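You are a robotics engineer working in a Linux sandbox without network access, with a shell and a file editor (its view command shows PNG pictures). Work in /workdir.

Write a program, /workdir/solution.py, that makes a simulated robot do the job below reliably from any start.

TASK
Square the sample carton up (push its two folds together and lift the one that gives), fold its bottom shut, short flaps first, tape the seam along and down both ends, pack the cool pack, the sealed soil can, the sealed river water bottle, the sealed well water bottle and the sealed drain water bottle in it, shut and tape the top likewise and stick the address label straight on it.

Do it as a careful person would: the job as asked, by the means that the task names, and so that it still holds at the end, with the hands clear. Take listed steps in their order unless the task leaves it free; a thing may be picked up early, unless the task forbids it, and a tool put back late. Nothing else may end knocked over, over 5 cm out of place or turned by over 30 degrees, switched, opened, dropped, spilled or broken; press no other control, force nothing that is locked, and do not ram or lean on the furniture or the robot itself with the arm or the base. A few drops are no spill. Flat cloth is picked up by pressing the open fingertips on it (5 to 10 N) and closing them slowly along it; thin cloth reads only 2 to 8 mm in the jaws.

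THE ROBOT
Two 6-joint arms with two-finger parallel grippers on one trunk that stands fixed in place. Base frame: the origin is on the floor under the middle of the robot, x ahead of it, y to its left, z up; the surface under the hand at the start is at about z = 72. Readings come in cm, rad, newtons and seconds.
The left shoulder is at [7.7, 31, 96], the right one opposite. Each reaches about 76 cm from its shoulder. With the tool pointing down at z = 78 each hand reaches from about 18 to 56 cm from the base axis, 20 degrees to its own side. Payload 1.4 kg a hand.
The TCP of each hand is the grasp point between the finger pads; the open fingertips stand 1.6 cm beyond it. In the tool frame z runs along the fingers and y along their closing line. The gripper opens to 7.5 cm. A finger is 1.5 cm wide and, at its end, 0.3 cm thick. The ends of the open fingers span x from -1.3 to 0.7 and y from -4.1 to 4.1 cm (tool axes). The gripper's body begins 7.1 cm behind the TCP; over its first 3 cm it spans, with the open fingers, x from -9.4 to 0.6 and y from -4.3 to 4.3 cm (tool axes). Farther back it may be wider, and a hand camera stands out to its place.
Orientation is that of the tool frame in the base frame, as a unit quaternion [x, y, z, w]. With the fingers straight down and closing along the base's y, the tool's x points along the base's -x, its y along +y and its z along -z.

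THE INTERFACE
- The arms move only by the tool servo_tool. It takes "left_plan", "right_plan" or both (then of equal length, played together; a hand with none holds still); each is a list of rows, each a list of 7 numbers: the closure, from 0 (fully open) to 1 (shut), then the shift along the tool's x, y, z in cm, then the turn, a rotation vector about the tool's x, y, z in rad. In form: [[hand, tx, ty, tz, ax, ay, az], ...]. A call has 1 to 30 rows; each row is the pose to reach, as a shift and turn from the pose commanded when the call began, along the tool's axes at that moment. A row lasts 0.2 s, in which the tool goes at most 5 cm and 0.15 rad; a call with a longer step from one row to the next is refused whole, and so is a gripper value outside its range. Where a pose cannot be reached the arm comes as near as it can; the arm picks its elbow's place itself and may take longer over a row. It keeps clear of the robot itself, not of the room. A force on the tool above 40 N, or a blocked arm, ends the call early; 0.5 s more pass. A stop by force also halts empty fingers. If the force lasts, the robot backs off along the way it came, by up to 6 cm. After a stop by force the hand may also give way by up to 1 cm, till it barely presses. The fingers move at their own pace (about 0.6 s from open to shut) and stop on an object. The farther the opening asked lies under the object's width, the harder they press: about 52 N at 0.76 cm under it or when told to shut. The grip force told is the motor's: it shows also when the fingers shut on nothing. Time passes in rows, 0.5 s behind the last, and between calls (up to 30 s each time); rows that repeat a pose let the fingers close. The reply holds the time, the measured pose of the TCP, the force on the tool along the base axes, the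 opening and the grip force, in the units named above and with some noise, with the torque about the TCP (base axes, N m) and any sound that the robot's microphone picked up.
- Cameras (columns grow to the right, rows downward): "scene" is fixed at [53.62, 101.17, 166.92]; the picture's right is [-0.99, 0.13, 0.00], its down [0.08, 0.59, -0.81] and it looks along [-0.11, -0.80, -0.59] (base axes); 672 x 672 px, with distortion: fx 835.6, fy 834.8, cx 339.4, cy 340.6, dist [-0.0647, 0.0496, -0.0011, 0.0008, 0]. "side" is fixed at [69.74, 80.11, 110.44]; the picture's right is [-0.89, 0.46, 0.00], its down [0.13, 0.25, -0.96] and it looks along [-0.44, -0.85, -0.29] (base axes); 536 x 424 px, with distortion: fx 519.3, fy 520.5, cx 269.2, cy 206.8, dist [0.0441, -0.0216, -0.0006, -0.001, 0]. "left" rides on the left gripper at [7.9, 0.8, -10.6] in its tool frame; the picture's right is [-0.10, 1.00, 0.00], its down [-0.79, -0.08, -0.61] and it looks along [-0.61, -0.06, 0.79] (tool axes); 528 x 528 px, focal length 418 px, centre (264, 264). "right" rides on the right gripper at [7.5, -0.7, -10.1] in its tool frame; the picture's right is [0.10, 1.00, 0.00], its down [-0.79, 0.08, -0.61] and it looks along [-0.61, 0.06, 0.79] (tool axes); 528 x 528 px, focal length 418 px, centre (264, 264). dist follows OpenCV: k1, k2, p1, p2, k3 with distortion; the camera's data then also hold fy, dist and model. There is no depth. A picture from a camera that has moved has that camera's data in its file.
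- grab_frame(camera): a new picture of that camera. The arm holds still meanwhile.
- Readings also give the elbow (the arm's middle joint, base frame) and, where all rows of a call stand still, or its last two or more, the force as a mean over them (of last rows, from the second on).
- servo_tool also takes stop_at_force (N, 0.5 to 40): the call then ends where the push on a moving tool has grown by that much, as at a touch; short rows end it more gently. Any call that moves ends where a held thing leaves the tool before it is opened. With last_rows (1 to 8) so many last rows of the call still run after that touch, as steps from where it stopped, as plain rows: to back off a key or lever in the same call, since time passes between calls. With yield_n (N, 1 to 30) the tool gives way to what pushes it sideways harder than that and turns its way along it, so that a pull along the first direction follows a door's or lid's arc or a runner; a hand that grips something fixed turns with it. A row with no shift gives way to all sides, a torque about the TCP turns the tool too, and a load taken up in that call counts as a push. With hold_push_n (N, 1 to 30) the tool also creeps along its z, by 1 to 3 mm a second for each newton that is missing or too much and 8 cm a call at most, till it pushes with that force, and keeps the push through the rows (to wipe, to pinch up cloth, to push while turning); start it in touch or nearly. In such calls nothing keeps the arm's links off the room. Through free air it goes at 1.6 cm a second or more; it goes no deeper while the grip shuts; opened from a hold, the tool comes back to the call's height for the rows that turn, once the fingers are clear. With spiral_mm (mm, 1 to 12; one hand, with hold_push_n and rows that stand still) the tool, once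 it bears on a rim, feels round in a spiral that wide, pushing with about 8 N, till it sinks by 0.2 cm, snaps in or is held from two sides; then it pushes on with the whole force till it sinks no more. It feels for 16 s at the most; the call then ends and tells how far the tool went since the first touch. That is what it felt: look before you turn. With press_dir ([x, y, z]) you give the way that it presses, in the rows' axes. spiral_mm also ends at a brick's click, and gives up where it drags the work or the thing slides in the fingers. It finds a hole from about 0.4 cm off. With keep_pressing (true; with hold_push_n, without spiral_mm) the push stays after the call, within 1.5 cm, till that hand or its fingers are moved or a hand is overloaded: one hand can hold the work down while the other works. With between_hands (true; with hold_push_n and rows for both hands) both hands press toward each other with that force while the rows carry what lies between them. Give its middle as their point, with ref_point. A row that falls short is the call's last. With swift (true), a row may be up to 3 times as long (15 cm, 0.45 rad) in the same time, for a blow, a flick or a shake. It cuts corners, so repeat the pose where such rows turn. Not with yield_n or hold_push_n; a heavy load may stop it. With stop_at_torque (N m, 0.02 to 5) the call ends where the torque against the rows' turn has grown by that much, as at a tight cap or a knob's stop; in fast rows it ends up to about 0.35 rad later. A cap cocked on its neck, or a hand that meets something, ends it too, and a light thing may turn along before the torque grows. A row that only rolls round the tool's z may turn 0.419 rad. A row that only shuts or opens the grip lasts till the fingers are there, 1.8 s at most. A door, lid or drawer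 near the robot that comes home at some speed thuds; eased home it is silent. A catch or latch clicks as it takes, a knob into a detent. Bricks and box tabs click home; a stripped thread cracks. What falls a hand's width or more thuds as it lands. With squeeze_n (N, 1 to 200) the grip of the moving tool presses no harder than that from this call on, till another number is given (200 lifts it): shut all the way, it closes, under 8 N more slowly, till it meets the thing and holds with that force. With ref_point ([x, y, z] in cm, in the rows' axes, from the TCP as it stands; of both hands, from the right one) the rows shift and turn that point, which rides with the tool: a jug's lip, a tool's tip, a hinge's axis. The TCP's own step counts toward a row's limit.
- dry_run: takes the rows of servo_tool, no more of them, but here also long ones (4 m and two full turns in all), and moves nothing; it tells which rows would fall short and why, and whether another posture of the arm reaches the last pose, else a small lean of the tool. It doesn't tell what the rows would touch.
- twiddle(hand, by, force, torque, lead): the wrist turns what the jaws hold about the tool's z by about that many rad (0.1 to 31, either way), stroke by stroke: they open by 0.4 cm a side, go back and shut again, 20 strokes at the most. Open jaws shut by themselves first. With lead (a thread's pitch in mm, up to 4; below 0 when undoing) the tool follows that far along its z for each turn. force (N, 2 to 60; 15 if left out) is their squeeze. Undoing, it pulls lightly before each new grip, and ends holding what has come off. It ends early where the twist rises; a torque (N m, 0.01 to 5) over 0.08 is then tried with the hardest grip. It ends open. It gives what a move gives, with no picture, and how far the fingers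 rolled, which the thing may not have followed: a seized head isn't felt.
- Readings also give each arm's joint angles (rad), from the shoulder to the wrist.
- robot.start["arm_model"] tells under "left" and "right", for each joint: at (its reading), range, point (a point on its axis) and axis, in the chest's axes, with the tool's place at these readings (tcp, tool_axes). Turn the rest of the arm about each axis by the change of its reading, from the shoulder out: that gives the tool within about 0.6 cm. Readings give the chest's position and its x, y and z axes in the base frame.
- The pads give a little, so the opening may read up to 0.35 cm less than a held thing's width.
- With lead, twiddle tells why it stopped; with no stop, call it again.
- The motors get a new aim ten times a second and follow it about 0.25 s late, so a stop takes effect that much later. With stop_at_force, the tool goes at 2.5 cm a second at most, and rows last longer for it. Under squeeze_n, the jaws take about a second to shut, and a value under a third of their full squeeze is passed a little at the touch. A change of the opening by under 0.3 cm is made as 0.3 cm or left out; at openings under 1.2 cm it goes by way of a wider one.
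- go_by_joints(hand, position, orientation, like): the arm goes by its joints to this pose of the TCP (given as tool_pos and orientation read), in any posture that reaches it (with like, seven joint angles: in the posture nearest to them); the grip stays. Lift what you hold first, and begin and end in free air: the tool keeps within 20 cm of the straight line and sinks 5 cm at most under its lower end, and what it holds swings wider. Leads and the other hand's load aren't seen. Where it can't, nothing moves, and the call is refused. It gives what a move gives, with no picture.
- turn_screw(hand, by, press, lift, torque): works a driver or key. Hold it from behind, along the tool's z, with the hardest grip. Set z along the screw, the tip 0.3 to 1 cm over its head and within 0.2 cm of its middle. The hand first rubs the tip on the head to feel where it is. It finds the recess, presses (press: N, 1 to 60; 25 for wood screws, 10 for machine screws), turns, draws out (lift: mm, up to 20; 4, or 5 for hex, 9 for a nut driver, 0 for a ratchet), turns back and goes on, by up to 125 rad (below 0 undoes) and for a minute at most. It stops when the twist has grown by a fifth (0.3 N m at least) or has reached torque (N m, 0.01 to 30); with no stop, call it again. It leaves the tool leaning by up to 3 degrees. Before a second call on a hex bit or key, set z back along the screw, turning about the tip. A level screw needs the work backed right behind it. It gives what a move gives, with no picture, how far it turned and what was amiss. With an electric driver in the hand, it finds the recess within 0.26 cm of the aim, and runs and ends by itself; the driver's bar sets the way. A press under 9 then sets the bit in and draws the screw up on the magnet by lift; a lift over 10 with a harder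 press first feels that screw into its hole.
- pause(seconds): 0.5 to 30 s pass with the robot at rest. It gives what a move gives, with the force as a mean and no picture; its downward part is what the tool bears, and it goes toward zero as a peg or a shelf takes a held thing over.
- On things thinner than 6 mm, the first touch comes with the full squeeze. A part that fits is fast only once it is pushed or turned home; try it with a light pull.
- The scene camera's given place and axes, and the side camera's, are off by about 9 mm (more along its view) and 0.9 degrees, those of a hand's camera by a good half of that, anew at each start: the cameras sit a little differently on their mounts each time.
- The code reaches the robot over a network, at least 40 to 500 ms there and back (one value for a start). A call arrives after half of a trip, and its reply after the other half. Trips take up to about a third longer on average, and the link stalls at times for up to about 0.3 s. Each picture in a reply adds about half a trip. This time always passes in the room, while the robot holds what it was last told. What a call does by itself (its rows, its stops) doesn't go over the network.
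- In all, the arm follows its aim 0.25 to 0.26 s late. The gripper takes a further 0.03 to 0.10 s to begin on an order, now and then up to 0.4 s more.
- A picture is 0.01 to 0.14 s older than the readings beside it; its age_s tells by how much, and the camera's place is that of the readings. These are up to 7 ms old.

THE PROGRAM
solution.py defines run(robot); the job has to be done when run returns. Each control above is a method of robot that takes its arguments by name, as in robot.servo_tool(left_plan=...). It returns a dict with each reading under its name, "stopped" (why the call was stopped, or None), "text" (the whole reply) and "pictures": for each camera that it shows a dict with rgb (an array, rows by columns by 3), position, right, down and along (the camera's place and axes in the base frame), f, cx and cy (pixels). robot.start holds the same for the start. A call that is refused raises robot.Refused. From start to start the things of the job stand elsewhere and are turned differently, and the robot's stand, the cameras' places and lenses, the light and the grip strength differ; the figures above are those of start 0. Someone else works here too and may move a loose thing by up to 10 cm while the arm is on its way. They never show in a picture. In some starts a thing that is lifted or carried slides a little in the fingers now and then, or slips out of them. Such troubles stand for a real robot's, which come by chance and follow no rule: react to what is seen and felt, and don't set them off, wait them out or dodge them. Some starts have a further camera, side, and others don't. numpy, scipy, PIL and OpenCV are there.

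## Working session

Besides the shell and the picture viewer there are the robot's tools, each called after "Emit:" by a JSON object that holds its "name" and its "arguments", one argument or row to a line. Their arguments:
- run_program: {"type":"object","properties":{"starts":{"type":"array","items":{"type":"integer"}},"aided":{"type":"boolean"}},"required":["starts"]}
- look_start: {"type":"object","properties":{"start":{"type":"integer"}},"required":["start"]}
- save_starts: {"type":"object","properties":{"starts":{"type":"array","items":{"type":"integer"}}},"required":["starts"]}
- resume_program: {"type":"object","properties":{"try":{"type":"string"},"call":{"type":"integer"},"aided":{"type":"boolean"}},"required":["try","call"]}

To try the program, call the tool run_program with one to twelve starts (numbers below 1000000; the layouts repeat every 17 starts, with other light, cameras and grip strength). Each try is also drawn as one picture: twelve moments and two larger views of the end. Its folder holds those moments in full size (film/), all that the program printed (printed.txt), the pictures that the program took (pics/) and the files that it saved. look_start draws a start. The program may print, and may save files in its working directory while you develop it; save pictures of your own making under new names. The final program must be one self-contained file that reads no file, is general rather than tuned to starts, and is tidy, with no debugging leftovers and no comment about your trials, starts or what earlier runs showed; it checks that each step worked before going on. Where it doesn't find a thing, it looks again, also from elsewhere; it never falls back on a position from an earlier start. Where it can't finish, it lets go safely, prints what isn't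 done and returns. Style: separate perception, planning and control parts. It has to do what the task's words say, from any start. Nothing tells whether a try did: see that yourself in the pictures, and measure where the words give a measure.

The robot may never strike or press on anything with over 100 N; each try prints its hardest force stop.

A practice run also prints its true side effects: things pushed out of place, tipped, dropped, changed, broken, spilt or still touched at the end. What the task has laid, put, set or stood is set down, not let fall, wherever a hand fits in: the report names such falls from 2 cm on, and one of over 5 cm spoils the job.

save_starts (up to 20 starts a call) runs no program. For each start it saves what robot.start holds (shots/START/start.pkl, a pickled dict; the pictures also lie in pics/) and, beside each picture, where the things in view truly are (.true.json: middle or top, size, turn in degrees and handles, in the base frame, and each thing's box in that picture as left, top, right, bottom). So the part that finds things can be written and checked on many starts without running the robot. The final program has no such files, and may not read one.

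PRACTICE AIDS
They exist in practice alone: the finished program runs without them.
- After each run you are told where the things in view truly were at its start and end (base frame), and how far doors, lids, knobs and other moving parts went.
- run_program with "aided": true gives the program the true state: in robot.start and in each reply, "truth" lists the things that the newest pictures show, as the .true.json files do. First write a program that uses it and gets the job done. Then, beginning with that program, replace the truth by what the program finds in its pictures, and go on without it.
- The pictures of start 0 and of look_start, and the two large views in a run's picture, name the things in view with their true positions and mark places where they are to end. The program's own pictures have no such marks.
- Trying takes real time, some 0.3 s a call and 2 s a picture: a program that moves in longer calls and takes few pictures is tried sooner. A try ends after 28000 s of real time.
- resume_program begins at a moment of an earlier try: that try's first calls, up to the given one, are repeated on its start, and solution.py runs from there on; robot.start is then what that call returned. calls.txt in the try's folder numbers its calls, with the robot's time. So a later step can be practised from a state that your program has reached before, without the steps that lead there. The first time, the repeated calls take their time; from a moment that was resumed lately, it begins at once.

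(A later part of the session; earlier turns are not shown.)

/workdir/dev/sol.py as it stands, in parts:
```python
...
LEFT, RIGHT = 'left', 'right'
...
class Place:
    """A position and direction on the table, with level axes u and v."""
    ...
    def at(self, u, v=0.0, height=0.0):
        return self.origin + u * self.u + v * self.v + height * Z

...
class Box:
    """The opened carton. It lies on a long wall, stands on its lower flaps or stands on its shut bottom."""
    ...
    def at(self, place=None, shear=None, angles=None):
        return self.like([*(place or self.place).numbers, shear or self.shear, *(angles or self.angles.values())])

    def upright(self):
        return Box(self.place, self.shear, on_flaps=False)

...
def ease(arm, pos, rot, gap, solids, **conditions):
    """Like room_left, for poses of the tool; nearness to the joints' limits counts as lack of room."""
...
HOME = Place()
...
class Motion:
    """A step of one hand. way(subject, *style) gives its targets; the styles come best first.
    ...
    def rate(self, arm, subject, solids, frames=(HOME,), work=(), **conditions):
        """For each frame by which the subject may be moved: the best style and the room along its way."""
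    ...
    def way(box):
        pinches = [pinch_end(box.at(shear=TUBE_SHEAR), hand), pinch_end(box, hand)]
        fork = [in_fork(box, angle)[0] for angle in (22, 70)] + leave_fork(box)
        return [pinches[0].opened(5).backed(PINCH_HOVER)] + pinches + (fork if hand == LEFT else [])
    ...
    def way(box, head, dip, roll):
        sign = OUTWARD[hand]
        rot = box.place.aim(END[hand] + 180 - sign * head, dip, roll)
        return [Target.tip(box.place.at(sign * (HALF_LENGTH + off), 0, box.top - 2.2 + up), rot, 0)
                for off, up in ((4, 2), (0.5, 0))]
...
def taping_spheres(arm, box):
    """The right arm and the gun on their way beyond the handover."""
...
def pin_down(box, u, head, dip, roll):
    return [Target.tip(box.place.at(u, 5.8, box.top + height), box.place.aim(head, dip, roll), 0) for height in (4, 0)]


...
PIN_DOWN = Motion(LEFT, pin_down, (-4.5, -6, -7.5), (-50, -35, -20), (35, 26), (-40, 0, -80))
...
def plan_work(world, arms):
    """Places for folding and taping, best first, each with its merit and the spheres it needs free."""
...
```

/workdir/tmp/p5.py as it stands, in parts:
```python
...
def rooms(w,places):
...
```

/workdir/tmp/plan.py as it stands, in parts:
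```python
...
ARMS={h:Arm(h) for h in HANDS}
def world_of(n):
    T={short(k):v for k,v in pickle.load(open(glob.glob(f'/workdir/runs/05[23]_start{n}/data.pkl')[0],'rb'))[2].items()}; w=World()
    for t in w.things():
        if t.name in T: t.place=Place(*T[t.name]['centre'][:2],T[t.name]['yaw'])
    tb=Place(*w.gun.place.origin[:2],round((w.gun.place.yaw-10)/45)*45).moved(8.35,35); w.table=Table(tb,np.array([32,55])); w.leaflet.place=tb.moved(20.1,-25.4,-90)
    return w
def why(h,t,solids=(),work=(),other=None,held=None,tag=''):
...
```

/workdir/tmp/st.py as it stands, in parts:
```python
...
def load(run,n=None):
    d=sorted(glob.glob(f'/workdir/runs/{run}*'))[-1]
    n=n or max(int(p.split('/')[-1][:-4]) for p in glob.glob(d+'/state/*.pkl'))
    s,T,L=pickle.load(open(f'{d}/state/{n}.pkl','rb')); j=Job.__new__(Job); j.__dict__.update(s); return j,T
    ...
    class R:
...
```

```bash
cd /workdir; cat src/n_tape.py src/g_gun.py
```

```text
class Taper(Folder):
    """Handling the tape gun, and taping a seam."""

    WALL_FORCE, TOP_FORCE = 6.0, 7.5
    SILENCE = 2.7                        # tape that is being laid is heard at least once in so many cm
    line = steer = 0.0                   # where the roller is to run, across the seam, and the aim that keeps it there
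    heard_at = None                      # where the roller was when the tape was last heard
    taped = False                        # a whole strip is laid, and not yet inspected

    def grasp_gun(self, hold):
        hands, gun = self.hands, self.world.gun
        self.travel(RIGHT, on_gun(gun.place, hold).raised(6.5))
        gun.place = self.confirm(gun, RIGHT)
        grip = on_gun(gun.place, hold)
        hands.descend(RIGHT, grip.raised(4), grip)
        hands.grip(RIGHT, 0)
        if abs(hold.gap - 2.2 - hands.gap(RIGHT)) > 0.5:
            raise Setback('the tape gun is not in the fingers')
        return grip.opened(0)

    def release_gun(self, hold, place):
        self.world.gun.place = place
        self.hands.grip(RIGHT, hold.gap)
        self.hands.move(1.5, right=on_gun(place, hold).raised(7))

    def shift_gun(self, goals, merits):
        hold, path = plan_gun_shift(self.world, self.arms[RIGHT], goals, merits)
        self.grasp_gun(hold)
        self.hands.move(0.8, 3, right=[on_gun(place, hold).opened(0) for place in path])
        self.release_gun(hold, path[-1])
        self.find(self.world.gun, [RIGHT])

    def stage_gun(self):
        """Slide the gun to where the hand can take it as taping needs it. Returns whether it lies there."""
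        world, arm = self.world, self.arms[RIGHT]
        self.find(world.gun, [RIGHT])
        world.gun_home = world.gun_home or world.gun.place
        for attempt in range(4):
            ready = room_to_lift(arm, [world.gun.place], world.solids(world.gun))[0] > 0.6
            if ready and (attempt or self.work or off_work([world.gun.place]) > 24):
                return True
            goals = staging_places(world, arm)
            if not goals:
                break
            self.shift_gun(*goals)
        return False

    def return_gun(self):
        """Slide the gun back to its own place."""
        world = self.world
        self.find(world.gun, [RIGHT])
        goals = places_about(world.gun_home, 2, 1, np.arange(-12, 13, 6))
        for limit in (0.45, 0.65, 0.75):
            if misplacement(world.gun.place, world.gun_home) > limit:
                self.shift_gun(goals, -3 * np.array([misplacement(goal, world.gun_home) for goal in goals]))
        if misplacement(world.gun.place, world.gun_home) > 0.9:
            raise Setback('the tape gun is not back in its place')

    def take_gun(self):
        grip = self.grasp_gun(GUN_GRIP)
        self.hands.loads[RIGHT] = HELD_GUN
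        self.hands.move(1.0, right=[grip.raised(height) for height in (0.5, 13)])

    def holds_gun(self):
        return self.hands.loads[RIGHT].weight == HELD_GUN.weight

    def lose_gun(self):
        """The gun has slipped out: expect it under the place where it was."""
        pose = self.hands.pose(RIGHT)
        self.world.gun.place = Place(*pose.point(in_hand(GUN_GRIP, ZERO))[:2], bearing((pose.rot @ GUN_GRIP.rot.T)[:, 0]))
        self.hands.loads[RIGHT] = Load()

    def lay_gun(self):
        hands, place = self.hands, self.world.gun.place
        grip = on_gun(place, GUN_GRIP).opened(0)
        self.travel(RIGHT, grip.raised(13), without=(self.world.gun,))
        hands.move(1.2, right=grip.raised(2.5))
        hands.move(CREEP, right=[grip, grip.raised(-0.3).pushing(-HELD_GUN.weight * Z, at=HELD_GUN.centre)])
        hands.loads[RIGHT] = Load()
        hands.targets[RIGHT] = hands.targets[RIGHT].slack()
        self.release_gun(GUN_GRIP, place)

    def roll(self, *stops, speed=0.45):
        """Lead the roller through (u, height, force) stops, steering it along its line. Returns its true u and height."""
        hands, box = self.hands, self.world.carton
        hands.sounds = ''
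        hands.move(speed, 2.5, right=[roller_at(box, *stop).shifted((self.line + self.steer) * box.place.v) for stop in stops])
        u, v, height = box.place.local(hands.pose(RIGHT).point(HELD_ROLLER)) - box.top * Z
        off = np.hypot(u - stops[-1][0], height - stops[-1][1])
        if abs(v - self.line) > 3 or off > 4.5:
            raise Setback('the roller has left the seam')
        self.steer += (0.7 if off < 2 else 0.3) * (self.line - v)
        if hands.heard('rip'):
            self.heard_at = np.array([u, height])
        return u, height

    def seek(self, first, *stops):
        """The tape takes only close to the seam: go over some stops again, further aside each time, till it is heard."""
        line = self.line
        for aside in (1.1, -1.1, 2.2, -2.2):
            self.line = line + aside
            self.roll(first)
            self.heard_at = None
            for stop in stops:
                reached = self.roll(stop)
            if self.heard_at is not None:
                return reached
        raise Setback('the tape does not take')

    def lay(self, stops):
        """Roll the strip on through stops, listening to it. Returns the roller's last u and height."""
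        for index, stop in enumerate(stops):
            reached = self.roll(stop)
            if index > 1 and norm(reached - self.heard_at) > self.SILENCE:
                reached = self.seek(*stops[max(0, index - 3):index + 1])
            if self.hands.heard('snap'):
                raise Setback('the tape has torn')
        return reached

    def roll_up_right_end(self):
        """Start the strip on the right wall and bring it over the edge. Returns the roller's place on the top."""
        push, self.line, self.steer, self.heard_at = -self.WALL_FORCE * X, 0.0, 0.0, None
        off, on = (ROLLER_U + 1, -TAPE_DOWN, ZERO), (ROLLER_U, -TAPE_DOWN, push)
        self.roll(off)
        wall, _ = self.roll((ROLLER_U, -TAPE_DOWN, ZERO), on, speed=CREEP)
        if abs(wall - ROLLER_U) > 2:
            raise Setback('the carton gave way to the roller')
        if self.heard_at is None:
            self.seek(off, on, on)
        self.lay([(wall, height, push) for height in np.linspace(-TAPE_DOWN + 0.4, -1, 3)])
        self.roll((wall, -0.2, push / 2))
        for height in np.arange(0.8, 3.5, 0.5):
            if self.roll((wall, height, push / 2.5))[0] < wall - 1.5:
                return self.roll((wall - 2.2, height, ZERO), (wall - 2.2, ROLLER_RADIUS, -self.TOP_FORCE * Z))
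        raise Setback('the roller did not get over the edge')

    def roll_down_left_end(self, top):
        """Bring the strip over the left edge and down the wall, and tip the gun till its blade cuts."""
        push, level = self.WALL_FORCE * X, top - ROLLER_RADIUS
        for u in np.arange(-END_U + 1, -END_U - 4, -0.6):
            if self.roll((u, top, -self.WALL_FORCE * Z))[1] < top - 0.7:
                break
        self.roll((-ROLLER_U - 0.4, level - 2.3, ZERO))
        wall, _ = self.roll((-ROLLER_U, level - 2.3, push), speed=CREEP)
        if self.hands.heard('snap'):
            raise Setback('the tape has torn')
        wall, _ = self.lay([(wall, level - depth, push) for depth in np.linspace(2, TAPE_DOWN - 0.4, 3)])
        end, sounds = level - TAPE_DOWN, ''
        for lean in np.arange(END_LEAN, CUT_LEAN - 7, -4):
            self.roll((wall, end, push, lean))
            sounds += self.hands.sounds
            if sounds.rfind('snap') > sounds.rfind('rip'):
                return self.roll((wall, end, ZERO, lean), (wall - 3, end, ZERO, lean), speed=1)
        raise Setback('the tape was not cut')

    def tape_seam(self):
        """With the flaps held shut: run the tape up the right end, along the seam and down the left end."""
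        hands, box, press = self.hands, self.world.carton, -self.TOP_FORCE * Z
        holder = hands.targets[LEFT].slack()
        above, pin = self.way(PIN_DOWN, box, other=taping_spheres(self.arms[RIGHT], box))
        self.travel(RIGHT, roller_at(box, ROLLER_U + 4, -TAPE_DOWN), without=(self.world.gun,))
        edge, top = self.roll_up_right_end()
        self.lay([(u, top, press - 0.7 * X) for u in np.linspace(edge - 1, HANDOVER_U, 5)])
        self.roll((HANDOVER_U, top, 1.3 * press))
        hands.move(1.2, left=[holder, holder.raised(4), above, pin.raised(1.5)])
        hands.move(CREEP, left=[pin, pin.pushing(-3 * Z)])
        if hands.lag(LEFT)[2] < -1.2:
            raise Setback('the carton is not under the finger')
        hands.bear_down(LEFT, hold_force(box))
        _, top = self.lay([(u, top, press) for u in np.linspace(HANDOVER_U, -END_U + 2, 11)])
        self.roll_down_left_end(top)
        hands.move(1.2, left=[pin, above, above.raised(5)])
        self.park(LEFT)
        hands.move(1.5, right=hands.targets[RIGHT].raised(TAPE_DOWN + 5))

    def seal(self):
        """Shut the long flaps and tape them; then see that they stay shut by themselves."""
        if not self.taped:
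            if not self.stage_gun():
                raise Setback('the tape gun cannot be taken')
            self.shut_longs()
            self.find_box(2, 2, (RIGHT,))
            self.take_gun()
            self.tape_seam()
            self.taped = True
            self.lay_gun()
        self.park(*HANDS)
        shut = self.world.carton.at(angles=[90] * 4)
        box = self.find_box(2, 5, or_else=[shut, shut.at(angles=[87, 48, 87, 48])])
        self.taped = False
        if min(box.angles[FAR_SIDE], box.angles[NEAR_SIDE]) < 80:
            raise Setback('the tape does not hold')
        self.world.carton = box.at(angles=[90] * 4)


# ---- shifting the tape gun

WORK_AREA = np.array([45, -8, TABLE_Z])


def room_at_gun(arm, hold, places, solids, lifts=(0, 6), **conditions):
    """The room for the hand that holds the gun at these places, and over them."""
    rots = np.array([place.rot for place in places])
    pos = np.array([place.origin for place in places]) + rots @ (hold.pos + GUN_MID * Z)
    return np.min([ease(arm, pos + lift * Z, rots @ hold.rot, hold.gap, solids, **conditions) for lift in lifts], 0)


def room_to_lift(arm, places, solids):
    """The room for taking the gun as it is held for taping."""
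    return np.minimum(room_at_gun(arm, GUN_GRIP, places, solids, (0,)),
                      room_at_gun(arm, GUN_GRIP, places, solids, (4, 9, 14), held=HELD_GUN.spheres))


def gun_spheres(places):
    return np.array([place.world(GUN_SPHERES[:, :3] + GUN_MID * Z) for place in places])


def gun_fits(world, places):
    """Whether the gun may lie at these places: on the table, and no nearer to anything than it is."""
    rooms = clearance(gun_spheres([world.gun.place, *places]), GUN_SPHERES[:, 3], world.solids(world.gun))
    plate = np.array([place.world([[-3, -2, 0], [-3, 2, 0], [12, -4, 0], [4, 4, 0]]) for place in places])
    return (rooms[1:] > min(1.8, rooms[0] - 0.2)) & (world.table.inset(plate).min(-1) > 0)


def off_work(places):
    return norm(gun_spheres(places) - WORK_AREA).min(-1)


def misplacement(place, home):
    """1 where a thing begins to be out of place."""
    return max(place.distance(home) / 5, abs(wrap(place.yaw - home.yaw)) / 30)


def places_about(place, reach, step, turns):
    shifts = np.arange(-reach, reach + 1, step)
    return [place.moved(*change) for change in grid(shifts, shifts, turns)]


def plan_gun_shift(world, arm, goals, merits):
    """The hold and the places through which to slide the gun to the best of the goals.

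    Where no single hold goes all the way, the path ends at a place from which another one does.
    """
    start, solids, order = world.gun.place, world.solids(world.gun), np.argsort(-merits)[:150]
    paths = [[start.toward(goals[index], share) for share in np.linspace(0, 1, 5)] for index in order]
    stops = [place for path in paths for place in path]
    merits = np.where(gun_fits(world, stops).reshape(-1, 5).all(1), merits[order], -np.inf)
    rooms = np.array([room_at_gun(arm, hold, stops, solids).reshape(-1, 5) for hold in GUN_HOLDS])
    onward = np.minimum.accumulate(rooms[..., ::-1], -1)[..., ::-1].max(0)
    rooms = np.minimum(np.minimum.accumulate(rooms, -1), onward)
    total = np.where(rooms > -0.8, merits[:, None] + np.minimum(rooms, 2) - [np.inf, 1.8, 1.7, 1.6, 0], -np.inf)
    total -= np.linspace(0, 0.4, len(GUN_HOLDS))[:, None, None]
    if total.max() == -np.inf:
        raise Setback('no way to shift the tape gun')
    hold, path, last = np.unravel_index(total.argmax(), total.shape)
    return GUN_HOLDS[hold], paths[path][:last + 1]


def staging_places(world, arm):
    """Places near its own, and off the work area, where the gun can be taken for taping; and their merits."""
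    places = places_about(world.gun_home, 18, 2, np.arange(-75, 76, 7.5))
    places = [place for place, fits in zip(places, gun_fits(world, places)) if fits]
    rooms = room_to_lift(arm, places, world.solids(world.gun))
    places, rooms = [place for place, room in zip(places, rooms) if room > 1], rooms[rooms > 1]
    if not places:
        return None
    misplaced = np.array([misplacement(place, world.gun_home) for place in places])
    return places, np.minimum(rooms, 2.6) + np.minimum(off_work(places), 30) / 4 - misplaced
```

```bash
cd /workdir/tmp; cat > pin.py <<'EOF'
from plan import *
M=Motion(LEFT,pin_down,(-3,-4.5,-6,-7.5,-9),(-95,-80,-65,-50,-35,-20,-5,10),(55,45,35,26,18),(-120,-80,-40,0,40,80))
box=Box(HOME,90)
for p in (Place(42,-14,-60),Place(42,-14,-66),Place(42,-14,-72),Place(42,-14,-78),Place(42,-10,-78)):
  for t in (box.at(p),box.at(p).upright()):
    o=taping_spheres(ARMS[RIGHT],t)
    ways=[M.way(t,*s) for s in M.styles]; pos,rot=(np.array([[getattr(x,k) for x in w] for w in ways]) for k in('pos','rot'))
    r=ease(ARMS[LEFT],pos,rot,0,[],other=o).min(-1); i=np.argsort(-r)[:5]
    print(p.numbers,t.top,[(M.styles[k],round(r[k].item(),1)) for k in i])
    s,rr=PIN_DOWN.rate(ARMS[LEFT],t,[],other=o); print('    now',s,rr); why(LEFT,pin_down(t,*s[0])[1],other=o)
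EOF
python3 pin.py
```

```text
[ 42. -14. -60.] 18.37 [((-9, -35, 18, -40), 2.3), ((-9, -35, 26, -40), 2.2), ((-7.5, -35, 18, -40), 2.2), ((-7.5, -35, 26, -40), 2.0), ((-9, -35, 35, -40), 1.9)]
    now [(-7.5, -35, 26, -40)] [2.]
     {'other': 2.4, 'all': 2.0} [26. 38. 88. 18. 33. -9.]
[ 42. -14. -60.] 10.5 [((-4.5, -35, 26, -40), 2.7), ((-4.5, -35, 18, -40), 2.6), ((-7.5, -50, 18, 0), 2.5), ((-7.5, -35, 18, -40), 2.4), ((-7.5, -35, 26, -40), 2.4)]
    now [(-4.5, -35, 26, -40)] [2.7]
     {'other': 2.7, 'all': 2.7} [28. 51. 85.  6. 34. -6.]
[ 42. -14. -66.] 18.37 [((-9, -35, 18, 0), 0.0), ((-7.5, -20, 35, 80), -0.0), ((-9, -35, 18, -40), -0.1), ((-3, -20, 45, 80), -0.2), ((-6, -50, 55, 40), -0.3)]
    now [(-7.5, -35, 26, 0)] [-0.9]
     {'other': 1.1, 'all': -0.9} [ 27.  38.  84.  29.  30. -57.]
[ 42. -14. -66.] 10.5 [((-9, -35, 18, -40), 2.3), ((-9, -35, 26, -40), 2.3), ((-9, -35, 35, -40), 2.0), ((-7.5, -35, 26, -40), 2.0), ((-7.5, -35, 18, -40), 1.9)]
    now [(-7.5, -35, 26, -40)] [2.]
     {'other': 2.0, 'all': 2.0} [ 25.  53.  79.  21.  29. -20.]
[ 42. -14. -72.] 18.37 [((-4.5, -20, 26, 80), -0.1), ((-6, -20, 26, 80), -0.7), ((-7.5, -20, 26, 80), -1.3), ((-3, -20, 35, 80), -1.6), ((-9, -20, 26, 80), -2.0)]
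    now [(-6, -35, 35, -80)] [-2.3]
     {'ik': -0.1, 'other': -4.3, 'all': -9.3} [26. 76. 14. 77. 36.  6.]
[ 42. -14. -72.] 10.5 [((-4.5, -20, 26, 80), -0.1), ((-9, -20, 35, -40), -0.4), ((-9, -35, 18, 0), -0.7), ((-6, -20, 26, 80), -0.7), ((-9, -35, 26, 0), -0.7)]
    now [(-7.5, -20, 35, -40)] [-1.1]
     {'other': -0.6, 'all': -1.1} [ 28.  48.  83.  17.  42. -10.]
[ 42. -14. -78.] 18.37 [((-9, -35, 55, 40), -0.1), ((-4.5, -35, 26, 40), -0.1), ((-7.5, -5, 45, 80), -0.1), ((-4.5, -35, 18, 40), -0.1), ((-6, -5, 55, 80), -0.3)]
    now [(-4.5, -35, 35, 0)] [-3.5]
     {'ik': -0.8, 'other': -5.6, 'all': -10.6} [ 31.  72.  14.  83.  36. -77.]
[ 42. -14. -78.] 10.5 [((-9, -35, 55, 40), -0.1), ((-4.5, -35, 26, 40), -0.1), ((-7.5, -5, 45, 80), -0.1), ((-4.5, -35, 18, 40), -0.1), ((-6, -5, 55, 80), -0.3)]
    now [(-6, -35, 26, -40)] [-1.7]
     {'ik': -0.7, 'other': -5.2, 'all': -10.2} [ 26.  85.  14.  75.  26. -42.]
[ 42. -10. -78.] 18.37 [((-6, -5, 35, 80), -0.1), ((-4.5, -35, 55, 40), -0.1), ((-3, -5, 45, 80), -0.2), ((-3, -35, 45, 40), -0.5), ((-6, -35, 55, 40), -0.7)]
    now [(-7.5, -35, 26, -40)] [-3.6]
     {'ik': -2.1, 'other': -5.4, 'all': -10.3} [ 21.  76.  14.  94.  26. -54.]
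[ 42. -10. -78.] 10.5 [((-6, -5, 35, 80), -0.1), ((-4.5, -35, 55, 40), -0.1), ((-3, -5, 45, 80), -0.2), ((-3, -35, 45, 40), -0.5), ((-6, -35, 55, 40), -0.7)]
    now [(-4.5, -35, 26, -40)] [-1.5]
     {'ik': -0.4, 'other': -4.7, 'all': -9.7} [ 24.  84.  14.  80.  26. -48.]
```

```bash
cd /workdir; cat src/m_fold.py src/o_turn.py
```

```text
def hold_force(box):
    """What keeps the flaps shut and the box in its place; a packed box helps with its weight."""
    return 16.0 if box.on_flaps else 12.5


def crease_force(bent):
    """About what the fingertips need to bend a short flap so far from its rest."""
    return min(4.5, 0.16 * bent)


class Folder(Erector):
    """Folding the upper flaps shut, the short ones first."""

    SET = 0.53                           # the share of a fold that a crease keeps
    HALF_SHUT, BEGUN = 44, 16            # from these angles on a short and a long flap count as folded

    def bend(self, hand, steps, holder):
        """Push a flap through (target, way to push, expected force) steps while the other hand holds against it."""
        hands, extra = self.hands, 0.0
        for target, push, force in steps:
            force = np.clip(force + extra, 0, 7.5) * push
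            hands.move(1.0, ramp=1.5, **{hand: target.pushing(force), OTHER[hand]: holder.pushing(force * [-0.8, -0.8, 0])})
            extra -= hands.lag(hand) @ push

    def start_left_flap(self):
        """Begin the left short flap out of the pinch; leaning in, it keeps the tube square."""
        hands, box = self.hands, self.world.carton
        holder = pinch_end(box, RIGHT)
        self.bend(LEFT, [(*in_fork(box, angle), crease_force(angle)) for angle in (10, 22, 34, 46, 58, 70)], holder)
        hands.move(1.0, left=leave_fork(box), right=holder)
        box.angles[LEFT_END] = 70 * self.SET

    def back_up(self, hand):
        """Set the fingertips against an end wall."""
        box = self.world.carton
        way = self.way(BACK_WALL[hand], box, work=box.panels())
        self.travel(hand, way[0])
        self.hands.move(1.0, **{hand: way[1]})
        return way

    def fold_short(self, hand, holder):
        """Fold a short flap well beyond shut, so that it stays half shut."""
        hands, box, side = self.hands, self.world.carton, END[hand]
        style = self.style(FOLD_SHORT[hand], box, work=all_but_flap(box, side))
        rest, deepest = box.angles[side], 118 if box.on_flaps else 103

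        def at(angle):
            return on_short_flap(box, hand, angle, *style)

        self.travel(hand, at(rest - 22)[0].raised(8))
        hands.move(**{hand: at(rest - 22)[0]})
        angles = np.linspace(rest + 8, deepest, 2 + int((deepest - rest) / 17))
        self.bend(hand, [(*at(angle), crease_force(angle - rest)) for angle in angles], holder)
        away = [at(angle)[0] for angle in (85, 55)]
        hands.move(1.2, ramp=1.5, **{hand: away + [away[-1].raised(8)], OTHER[hand]: holder})
        box.angles[side] = deepest * self.SET

    def fold_backed(self, hand):
        way = self.back_up(OTHER[hand])
        self.fold_short(hand, way[1])
        self.hands.move(**{OTHER[hand]: way[0]})

    def fold_first_short(self):
        """Square the standing tube, fold its left flap and lead it by the right one to the work place."""
        self.hold_square()
        hands, box = self.hands, self.world.carton
        self.start_left_flap()
        self.fold_short(LEFT, pinch_end(box, RIGHT))
        self.world.carton = box.at(self.work)
        holder = pinch_end(self.world.carton, RIGHT)
        hands.move(0.8, 3, rest=2, right=[pinch_end(box.at(box.place.toward(self.work, 0.5)), RIGHT), holder])
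        hands.grip(RIGHT, 3)
        hands.move(right=holder.opened(3).raised(7))

    def fold_shorts(self):
        """Fold each short flap that still stands."""
        world = self.world
        if world.carton.on_flaps and max(world.carton.angles[side] for side in END.values()) < 22:
            self.fold_first_short()
            self.find_box(6, 8)
        for hand in HANDS * 2:
            if world.carton.angles[END[hand]] < self.HALF_SHUT:
                self.fold_backed(hand)
                self.find_box(4 if world.carton.on_flaps else 1, 10)
        if min(world.carton.angles[side] for side in END.values()) < self.HALF_SHUT:
            raise Setback('a short flap does not stay folded')

    def pinch_long(self, side):
        """Take a long flap by its left end. Returns the hand's target at any angle of that flap."""
        hands, box = self.hands, self.world.carton
        (dip,), rest = self.style(ROLL_LONG[side], box), box.angles[side]
        outside = on_long_flap(box, side, rest, dip, -3.5).opened(4.5)
        self.travel(LEFT, outside)
        hands.move(1.2, left=on_long_flap(box, side, rest, dip).opened(4.5))
        hands.grip(LEFT, 0)
        if hands.gap(LEFT) < 0.12:
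            raise Setback('a long flap is not in the fingers')

        def at(angle, inward=2.5):
            moment = np.interp(angle - rest, (0, 15, 30), (0.1, 0.33, 0.38)) * np.cross(Z, heading(box.place.yaw + side))
            return on_long_flap(box, side, angle, dip, inward).pushing(-4 * Z, -moment)
        return at

    def finish_long(self, side, at, angles):
        """Roll a pinched long flap on through these angles, and let it go."""
        hands, rest = self.hands, angles[-1] * self.SET
        hands.move(1.0, 4.5, rest=2, left=[at(angle) for angle in angles])
        hands.move(1.0, 5, ramp=1.5, left=at(rest + 3).slack())
        hands.grip(LEFT, 2.6)
        hands.move(1.2, left=at(rest + 3, -4).slack().opened(2.6))
        self.world.carton.angles[side] = rest

    def trap_shorts(self):
        """Hold both short flaps down and trap them under the far long flap."""
        hands, box = self.hands, self.world.carton
        above, down = self.way(SKI_ON, box)
        self.park(LEFT)
        self.travel(RIGHT, above)
        hands.move(1.0, ramp=1.2, right=[down.raised(5), down.raised(2).pushing(-4 * Z, at=SKI)])
        hands.move(CREEP, rest=2, right=down.pushing(-7.5 * Z, at=SKI))
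        force = np.clip(7.5 + 2.5 * hands.lag(RIGHT, SKI)[2], 4, 13)
        hands.move(right=down.pushing(-force * Z, at=SKI))
        box.angles[LEFT_END] = box.angles[RIGHT_END] = 88
        at = self.pinch_long(FAR_SIDE)
        hands.move(1.0, 4.5, left=[at(angle) for angle in (15, 30, 46)])
        hands.move(1.2, right=[down.raised(4), above.raised(2)])
        self.finish_long(FAR_SIDE, at, (54, long_fold(box)))

    def fold_longs(self):
        """Fold both long flaps so far that they lean in over the short ones."""
        box = self.world.carton
        if box.angles[FAR_SIDE] < self.BEGUN:
            self.fold_shorts()
            self.trap_shorts()
        if box.angles[NEAR_SIDE] < self.BEGUN:
            self.finish_long(NEAR_SIDE, self.pinch_long(NEAR_SIDE), (15, 30, 45, long_fold(box)))
        if min(self.find_box(2, 10).angles[side] for side in (FAR_SIDE, NEAR_SIDE)) < self.BEGUN:
            raise Setback('a long flap does not stay folded')

    def shut_longs(self):
        """Press both long flaps down; then the left hand alone holds them, a finger on each."""
        hands, box, sides = self.hands, self.world.carton, {LEFT: FAR_SIDE, RIGHT: NEAR_SIDE}
        styles = {hand: self.style(SHUT_LONG[hand], box) for hand in HANDS}

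        def on(hand, angle, force=0.0):
            target, push = over_long_flap(box, sides[hand], angle, *styles[hand])
            return target.pushing(force * (push - OUTWARD[hand] * cos(angle) * box.place.u), at=finger(1, target.gap))

        rest = min(box.angles[side] for side in sides.values())
        stops = zip(rest + (89 - rest) * np.array([0.08, 0.38, 0.65, 0.84, 1]), (0.5, 2.5, 5, 6, 7))
        self.approach(**{hand: on(hand, max(18, rest - 25)).raised(5) for hand in HANDS})
        self.confirm_box(*HANDS)
        hands.move(**{hand: on(hand, max(18, rest - 25)) for hand in HANDS})
        ways = zip(*([on(hand, *stop) for hand in HANDS] for stop in stops))
        hands.move(0.7 if rest < 70 else CREEP, **dict(zip(HANDS, map(list, ways))))
        hands.bear_down(LEFT, hold_force(box))
        hands.move(1.2, right=[on(RIGHT, 90), on(RIGHT, 90).backed(8)])
        box.angles = dict.fromkeys(SIDES, 90.0)


class Turner(Taper):
    """Turning the carton over between both hands."""

    SQUEEZE, CARTON_WEIGHT = 5.0, 1.0

    def lay_on_side(self):
        """Lift the box between two fingertips, so that it swings from its flaps onto its far wall."""
        hands, box = self.hands, self.world.carton
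        styles = {hand: self.style(TURN_OVER[hand], box, work=swing_of(box)) for hand in HANDS}

        def clamp(place, stop, off=0.0, squeeze=0.0, lift=0.0):
            return {hand: pivot(place, hand, *stop, *styles[hand]).shifted(sign * off * place.u)
                    .pushing(lift * Z - sign * squeeze * place.u) for hand, sign in OUTWARD.items()}

        start, top, end = SWING
        self.approach(**clamp(box.place, start, off=4.5))
        self.confirm_box(*HANDS)
        hands.move(1.2, **clamp(box.place, start, off=1.5))
        hands.settle(*HANDS, within=0.3)
        hands.move(CREEP, **clamp(box.place, start))
        hands.move(ramp=0.7, **clamp(box.place, start, squeeze=self.SQUEEZE))
        for place, stop in ((box.place, top), (self.work, np.add(end, (0, 1)))):
            self.check_clamp()
            hands.move(0.5, 3, rest=3, **clamp(place, stop, squeeze=self.SQUEEZE, lift=self.CARTON_WEIGHT / 2))
        hands.move(CREEP, **clamp(self.work, np.add(end, (0, -0.3)), squeeze=self.SQUEEZE))
        hands.move(ramp=0.7, **clamp(self.work, end))
        felt = after_swing(self.work.moved(v=sum(map(hands.lag, HANDS)) @ self.work.v / 2))
        hands.move(0.8, **clamp(self.work, end, off=4.5))
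        self.world.carton = felt
        seen = self.find_box(1, 2, or_else=[box])
        if not seen.lying:
            raise Setback('the carton has not swung round')
        if seen.place.distance(felt.place) < 2:
            self.world.carton = seen.at(seen.place.toward(felt.place, 0.5))

    def set_upright(self):
        """Stand the lying box on its shut bottom at the work place."""
        lying, standing = self.world.carton, Box(self.work, 90, on_flaps=False)
        self.park(LEFT)
        self.raise_by_flap(RIGHT, standing, *self.style(RAISE_BOX[RIGHT], (lying, standing)))
        if self.find_box(1, 6, or_else=[lying]).lying:
            raise Setback('the carton does not stand')

    def turn_over(self):
        if self.world.carton.on_flaps:
            self.lay_on_side()
        if self.world.carton.lying:
            self.set_upright()

    def check_clamp(self):
        lag = self.hands.lag(RIGHT) - self.hands.lag(LEFT)
        if abs(lag @ self.world.carton.place.u) > 2.5 or norm(lag) > 4:
            raise Setback('the carton is not between the hands')
```

```bash
cd /workdir; cat src/h_items.py src/k_items.py
```

```text
# ---- carrying the items

DIPS = np.array([90, 100, 110, 80, 72, 64, 56, 48, 40, 31, 22])
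HEADS = np.arange(0, 360, 20)
GRIP_SLACK = 1.8                         # how much wider than an item the fingers open
EXTRA_CARRY = 0.6                        # the room (cm) that one more carry is worth
HOVER = 4, 5                             # how far the hand waits over an item, and back along the fingers
NO_SPHERES = np.zeros((0, 4))
UPRIGHT = np.eye(3)
# In the box: u, v, height, and a lean toward the robot that keeps the wrist off the far flap.
SLOTS = {'cool pack': (0, 0.8, 0.2, 8), 'soil can': (0, 0.4, 2.5, 3), 'river water bottle': (-9.2, 0, 0, 0),
         'well water bottle': (9.2, 0, 0, 0), 'drain water bottle': (0, -5.5, 0, 0)}


def at_item(item, foot, head, dip, lean=UPRIGHT):
    """The open hand at an item, over this point of its foot."""
    return Target.tip(foot + (item.grip_height + PAD[2]) * lean[:, 2], lean @ aim(head, dip), item.width + GRIP_SLACK, PAD)


def item_load(item, grip):
    points = item.place.world(grid((-item.reach, 0, item.reach), (0,), np.linspace(0.3, 0.8, 2) * item.height))
    return Load(item.weight, in_hand(grip, points.mean(0)), as_spheres(in_hand(grip, points), item.width / 2))


def rate_grips(arms, hand, item, feet, heads, solids, work=(), able=True, lean=UPRIGHT):
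    """The room for a hand at an item and over it, for each foot point, heading and dip."""
    rot = lean @ aim(np.asarray(heads, float)[:, None], DIPS)
    pos = np.asarray(feet)[:, None, None] + (item.grip_height + PAD[2]) * lean[:, 2] - rot @ PAD
    rot, room = np.broadcast_to(rot, pos.shape + (3,)), np.where(able, 2.5, -9.0) + 0 * pos[..., 0]
    other = arms[OTHER[hand]].spheres(PARKED, FULL_GAP)[::4], RADII[::4] + 4
    for lift, back in ((0, 0), (4, 0), (8, 0), (19, 0)) if work else ((0, 0), HOVER, (9, 0)):
        able = room > -1
        poses = pos[able] + lift * Z - back * rot[able][..., 2], rot[able], item.width + (1.2 if work else GRIP_SLACK)
        room[able] = np.minimum(room[able], ease(arms[hand], *poses, solids, other=other, work=work))
        if work:
            room[able] = np.minimum(room[able], 1 + room_at_work(*poses, work))
    return room - np.abs(DIPS - 90) / 150


class Goal:
    """Where an item may be set down: foot points, headings, and each hand's room for them at each dip."""

    def __init__(self, feet, heads, rooms, in_box=False, lean=UPRIGHT):
        self.feet, self.heads, self.rooms, self.in_box, self.lean = feet, heads, rooms, in_box, lean


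def table_goal(world, arms, item, zone, near, solids=()):
    """Spots on the table that are clear of a zone, the better the nearer to a point."""
    feet = grid(np.arange(18, 74, 2), np.arange(-50, 60, 2), [TABLE_Z])
    feet, radius = feet[world.table.inset(feet) > 3], item.width / 2 + 0.4
    points = feet[:, None, None] + heading(HEADS)[:, None] * np.unique([-item.reach, 0, item.reach])[:, None]
    solids, low = [*world.solids(item), *solids], zone[zone[:, 2] - zone[:, 3] < TABLE_Z + item.height + 1.8]
    free = (world.table.inset(points).min(-1) > radius + 1) & (clearance(points + Z, radius, solids) > 1.8)
    for index in np.flatnonzero(free.any(1)) if len(low) else ():
        free[index] &= separation(points[index, ..., :2], np.full(points.shape[2], radius), low[:, :2], low[:, 3]) > 2
    order = [index for index in norm(feet - near).argsort() if free[index].any()]
    order = order[:120:2] + order[120::6]
    detour = norm(feet[order] - near)[:, None, None] / 60
    return Goal(feet[order], HEADS, {hand: rate_grips(arms, hand, item, feet[order], HEADS, solids,
                                                      able=free[order, :, None]) - detour for hand in HANDS})


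def box_goal(world, arms, item):
    """An item's slot in the box."""
    box, (u, v, height, lean) = world.carton, SLOTS[item.name]
    feet, heads = [box.place.at(u, v, BOARD * 2 + height)], box.place.yaw + np.arange(0, 360, 180 if item.period else 15)
    work, lean = box.panels() + [solid for other in world.packed for solid in other.solids()], turn(box.place.u, lean)
    rooms = {hand: rate_grips(arms, hand, item, feet, heads, world.solids(item, box), work, DIPS > 70, lean) for hand in HANDS}
    return Goal(feet, heads, rooms, True, lean)


class Carry:
    """How a hand takes an item and sets it down: at the same dip, so that the item stays upright."""

    def __init__(self, item, hand, dip, shift, pick_head, foot, set_head, lean):
        self.item, self.hand, self.dip, self.shift = item, hand, dip, shift
        self.pick_head, self.pick_yaw, self.foot, self.set_head, self.lean = pick_head, item.place.yaw, foot, set_head, lean
        self.merit, self.final = 0.0, True

    def pick(self):
        item = self.item
        head = self.pick_head + (wrap(item.place.yaw - self.pick_yaw, item.period) if item.period else 0)
        return at_item(item, item.place.origin + self.shift * heading(head), head, self.dip)

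    def setting(self):
        return at_item(self.item, self.foot + self.shift * heading(self.set_head), self.set_head, self.dip, self.lean)

    def sweep(self, arms):
        """The spheres of the arm while it takes the item."""
        pick, arm = self.pick(), arms[self.hand]
        centres = arm.spheres(arm.solve(pick.pos + np.outer((0, 4), Z), pick.rot)[0], pick.gap).reshape(-1, 3)
        return np.c_[centres, np.resize(RADII, len(centres))]

    def blockers(self, world, arms):
        return [other for other in world.items
                if other is not self.item and room_for(self.sweep(arms), other.solids()) < 0.6]


def plan_carry(world, arms, item, goal, pinned):
    """The best single carry to a goal. Other items may have to give way first, but not the pinned ones."""
    best, fixed = None, world.solids(item, *(other for other in world.items if other not in pinned))
    takes = grid((0,), HEADS) if not item.period else grid(
        (0,) if goal.in_box else (0, -item.reach), item.place.yaw + np.array([0, 180]))
    for hand in HANDS if len(goal.feet) else ():
        sets = goal.rooms[hand].reshape(-1, len(DIPS))
        for shift, head in takes:
            at = [item.place.origin + shift * heading(head)], [head]
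            bare, amid = (rate_grips(arms, hand, item, *at, solids)[0, 0] for solids in (fixed, world.solids(item)))
            for dip in np.flatnonzero(np.minimum(bare, sets.max(0)) > -0.8):
                foot, turn_to = np.unravel_index(sets[:, dip].argmax(), goal.rooms[hand].shape[:2])
                carry = Carry(item, hand, DIPS[dip], shift, head, goal.feet[foot], goal.heads[turn_to], goal.lean)
                count = len(carry.blockers(world, arms))
                rooms = np.array([(bare if count else amid)[dip], sets[:, dip].max()])
                carry.merit = 0.8 * rooms.min() + 0.1 * rooms.sum() + shift / 12 - 1.3 * EXTRA_CARRY * count
                if not best or carry.merit > best.merit:
                    best = carry
    return best


def plan_bringing(world, arms, item, goal, pinned=()):
    """The next carry that brings an item to a goal: at once, or to a spot where it can be taken better."""
    if not len(goal.feet):
        return None
    direct, ends = plan_carry(world, arms, item, goal, pinned), {hand: goal.rooms[hand].max((0, 1)) for hand in HANDS}
    if direct and direct.merit > np.max(list(ends.values())) - EXTRA_CARRY:
        return direct
    spots = table_goal(world, arms, item, NO_SPHERES, (item.place.origin + world.carton.place.at(-20, -15)) / 2)
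    onward = np.max([np.minimum(spots.rooms[hand], ends[hand]) for hand in HANDS], (0, 3), initial=-9)
    onward = np.maximum(onward, np.minimum(spots.rooms[LEFT][..., 0], 0))
    onward = np.maximum(onward, np.roll(onward, len(HEADS) // 2, 1)) if item.period else onward.max(1, keepdims=True)
    spots.rooms = {hand: np.minimum(rooms, onward[..., None]) + 0.1 * (rooms - 2) for hand, rooms in spots.rooms.items()}
    relay = plan_carry(world, arms, item, spots, pinned)
    if not relay or (direct and direct.merit > relay.merit - EXTRA_CARRY):
        return direct
    relay.final = False
    return relay


class Packer(Worker):
    """Moving the items about."""

    carry = None                         # the one that was begun last

    def take_item(self, carry):
        """Pick an item up. Returns False if it no longer stands where the carry was planned for."""
        hands, item, hand, self.carry = self.hands, carry.item, carry.hand, carry
        self.park(OTHER[hand])
        self.travel(hand, carry.pick().raised(HOVER[0]).backed(HOVER[1]))
        place = sight(item, self.eyes.take(hand)) or self.confirm(item, hand)
        moved, item.place = place.distance(item.place), place
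        if moved > 2:
            return False
        grip = carry.pick()
        hands.descend(hand, grip.raised(HOVER[0] / 2).backed(HOVER[1] / 2), grip)
        hands.grip(hand, 0)
        if abs(hands.gap(hand) - item.width) > 0.7:
            raise Setback(f'the {item.name} is not in the fingers')
        hands.loads[hand] = item_load(item, grip)
        hands.move(1.5, **{hand: grip.raised(9).opened(0)})
        return True

    def set_item(self, carry, in_box):
        hands, item, hand, end = self.hands, carry.item, carry.hand, carry.setting().opened(0)
        inward = (self.world.carton.place.origin - carry.foot) * [0.14, 0.14, 0]
        way = [end.raised(19).shifted(inward), end.raised(10).shifted(inward), end.raised(5)] if in_box else [end.raised(9)]
        self.travel(hand, way[0], without=(item,))
        hands.move(**{hand: way + [end.raised(1.2)]})
        hands.settle(hand)
        if hands.gap(hand) < item.width - 0.8:
            raise Setback(f'the {item.name} has slipped out')
        hands.move(CREEP, **{hand: end.raised(0 if in_box else -0.4)})
        hands.loads[hand] = Load()
        item.place = Place(*carry.foot[:2], carry.set_head)
        item.place.origin[2] = carry.foot[2]
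        gap = item.width + (1.2 if in_box else GRIP_SLACK)
        hands.move(**{hand: end})
        hands.grip(hand, gap)
        away = way[::-1] if in_box else [end.raised(HOVER[0]).backed(HOVER[1])]
        hands.move(2.5, **{hand: [target.opened(gap) for target in away]})

    def regain(self, carry):
        """After a setback: put the item back if it is still held, and find it again."""
        hands, item, hand = self.hands, carry.item, carry.hand
        if hands.loads[hand].weight and hands.gap(hand) > item.width - 0.8:
            self.withdraw(hand)
            self.travel(hand, carry.pick().opened(0).raised(9), without=(item,))
            hands.move(**{hand: carry.pick().opened(0).raised(1.2)})
            hands.move(CREEP, **{hand: carry.pick().opened(0)})
        if hands.loads[hand].weight:
            hands.loads[hand] = Load()
            item.place = Place(*hands.pose(hand).pos[:2], item.place.yaw)
        hands.grip(hand, item.width + GRIP_SLACK)
        hands.move(**{hand: hands.targets[hand].raised(max(0, TABLE_Z + 12 - hands.targets[hand].pos[2]))})
        self.find(item)

    def bring(self, item, goal_for, zone=NO_SPHERES, pinned=()):
        """Bring an item to a goal, by way of another spot if need be; items in the way are moved first."""
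        world = self.world
        for _ in range(8):
            goal = goal_for(item)
            carry = plan_bringing(world, self.arms, item, goal, pinned)
            if carry is None:
                break
            blockers = carry.blockers(world, self.arms)
            if blockers and len(pinned) < 2:
                self.put_aside(blockers[0], np.vstack([zone, carry.sweep(self.arms)]), (*pinned, item))
                continue
            try:
                if self.take_item(carry):
                    self.set_item(carry, goal.in_box and carry.final)
                    if carry.final:
                        return
            except Setback as setback:
                print(f'Trying again: {setback}')
                self.regain(carry)
        raise Setback(f'no way to move the {item.name}')

    def put_aside(self, item, zone, pinned=()):
        box = Box(self.work, 90).upright().solids()
        self.bring(item, lambda _: table_goal(self.world, self.arms, item, zone, item.place.origin, box), zone, pinned)

    def clear(self, zone):
        """Move all items out of the spheres that the work needs."""
        for _ in range(8):
            for item in in_the_way(self.world, zone)[:1]:
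                self.put_aside(item, zone)

    def pack(self):
        world = self.world
        while world.items:
            item = world.items[0]
            self.bring(item, lambda _: box_goal(world, self.arms, item))
            world.packed.append(world.items.pop(0))
        self.park(*HANDS)
        self.find_box(1, 6)
```

```bash
cd /workdir/tmp; cat st.py; ls ../runs/123_start18/state; cat > d18.py <<'EOF'
from st import *
from p5 import *
j,T=load('123_start18',103); w=j.world
print('gun',w.gun.place.numbers,'home',w.gun_home.numbers,'table',w.table.place.numbers,w.table.half if hasattr(w.table,'half') else '', 'leaf',w.leaflet.place.numbers,'feeder',w.feeder.place.numbers,'carton',w.carton.place.numbers)
w0=world_of(1); print('truth table',w0.table.place.numbers,'leaf',w0.leaflet.place.numbers,'feeder',w0.feeder.place.numbers,'gun',w0.gun.place.numbers)
xs,ys=np.arange(38,49,2),np.arange(-6,-23,-4)
for yaw in (-52,-60):
    places=[Place(x,y,yaw) for y in ys for x in xs]; R=rooms(w,places); K=list(R); A=np.array([R[k] for k in K]); print('yaw',yaw,'x',xs)
    for i,y in enumerate(ys):
        print(f'{y:4d}',' | '.join(f"{K[A[:,n].argmin()]:>4s}{A[:,n].min():5.1f}" for n in range(i*len(xs),(i+1)*len(xs))))
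P=plan_work(w,j.arms); print([(round(m,1),p.numbers) for m,p,z in P])
EOF
python3 d18.py
```

```text
import sys,pickle,glob,time; sys.path.insert(0,'/workdir/dev')
import sol
from sol import *
from plan import why
np.set_printoptions(precision=1,suppress=True,linewidth=220)
def load(run,n=None):
    d=sorted(glob.glob(f'/workdir/runs/{run}*'))[-1]
    n=n or max(int(p.split('/')[-1][:-4]) for p in glob.glob(d+'/state/*.pkl'))
    s,T,L=pickle.load(open(f'{d}/state/{n}.pkl','rb')); j=Job.__new__(Job); j.__dict__.update(s); return j,T
import json
def picture(j,path,posture=None):
    d=json.load(open(path[:-4]+'.json')); d['rgb']=cv2.imread(path)[...,::-1]; name=path[:-4].split('_')[-1]
    class R:
        Refused=Exception
        def grab_frame(s,camera): return {'pictures':{camera:d},'text':''}
    j.hands.robot=R(); return j.eyes.take(name)
103.pkl
108.pkl
43.pkl
index.txt
gun [ -4.3 -51.8 345.1] home [  1.5 -47.6 326.6] table [ 31.5 -27.8 -44.2] [32.1 56. ] leaf [  29.3  -58.8 -133.8] feeder [ 49.2   6.9 214.3] carton [  24.7  -16.1 -123. ]
truth table [ 31.8 -28.4 -45. ] leaf [  28.   -60.5 -135. ] feeder [  50.     6.5 -146. ] gun [  1.1 -47.2 -35. ]
yaw -52 x [38 40 42 44 46 48]
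  -6  tp' -0.9 |  fix -0.7 |  fix -2.2 |  fix -3.5 |   in -6.9 |   in -6.6
 -10   tp -0.5 |   tp -0.5 |   tp -0.5 |  fix -1.3 |  fix -2.8 |   in -7.3
 -14  tp' -1.4 |   tp -0.5 |   tp -0.5 |   in  0.0 |   in -1.3 |   in -3.2
 -18   tp -1.3 | hold -1.3 | hold -3.2 | hold -2.5 | hold -2.7 |  tR' -2.8
 -22  fL' -2.0 |  fL' -2.9 |   bR -2.1 |  fL' -3.2 |  fL' -5.3 |  fL' -7.5
yaw -60 x [38 40 42 44 46 48]
  -6   tp -2.3 |   tp -2.0 |  fix -2.8 |  fix -3.5 |   in -6.4 |   in -6.1
 -10   tp -0.5 |   tp -0.1 |  fix -0.9 |  fix -2.6 |  fix -3.5 |   in -6.8
 -14   tp -0.5 |   tp -0.1 |   tp  0.5 |  fix -0.3 |  fix -2.0 |  fix -3.5
 -18   tp -0.5 |   tp -0.1 |   bR -0.5 |   bR -0.4 |   bR -1.8 |   in -1.7
 -22 hold -2.3 |   bR -1.7 |   bR -1.8 |   bR -3.4 |  fL' -4.6 |  fL' -6.9
[(np.float64(-0.2), array([ 42., -16., -60.])), (np.float64(-0.6), array([ 42., -14., -60.])), (np.float64(-0.6), array([ 44., -16., -52.])), (np.float64(-0.9), array([ 40., -18., -60.])), (np.float64(-0.9), array([ 40., -16., -60.])), (np.float64(-0.9), array([ 40., -14., -60.])), (np.float64(-1.3), array([ 44., -18., -60.])), (np.float64(-1.3), array([ 40., -12., -60.])), (np.float64(-1.3), array([ 40., -20., -60.])), (np.float64(-1.4), array([ 42., -18., -60.])), (np.float64(-1.4), array([ 42., -16., -52.])), (np.float64(-1.4), array([ 42., -14., -52.])), (np.float64(-1.4), array([ 38., -16., -60.])), (np.float64(-1.4), array([ 38., -20., -60.])), (np.float64(-1.4), array([ 38., -18., -60.])), (np.float64(-1.4), array([ 40., -16., -52.])), (np.float64(-1.8), array([ 42., -12., -52.])), (np.float64(-1.8), array([ 38., -14., -60.])), (np.float64(-1.8), array([ 38., -10., -52.])), (np.float64(-1.8), array([ 38.,  -8., -52.])), (np.float64(-1.8), array([ 40., -14., -52.])), (np.float64(-1.8), array([ 40., -12.,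 -52.])), (np.float64(-1.8), array([ 40., -10., -52.])), (np.float64(-1.8), array([ 38., -12., -60.])), (np.float64(-1.8), array([ 38., -10., -60.])), (np.float64(-1.8), array([ 42., -12., -45.])), (np.float64(-1.9), array([ 42., -14., -45.])), (np.float64(-2.0), array([ 38.,  -8., -60.])), (np.float64(-2.1), array([ 40., -18., -52.])), (np.float64(-2.2), array([ 38., -12., -52.])), (np.float64(-2.2), array([ 44., -14., -45.])), (np.float64(-3.6), array([ 44., -18., -52.])), (np.float64(-4.0), array([ 46., -18., -52.])), (np.float64(-4.3), array([ 42., -18., -52.])), (np.float64(-5.5), array([ 44., -16., -45.])), (np.float64(-6.1), array([ 42., -18., -45.])), (np.float64(-6.4), array([ 42., -16., -45.]))]
```

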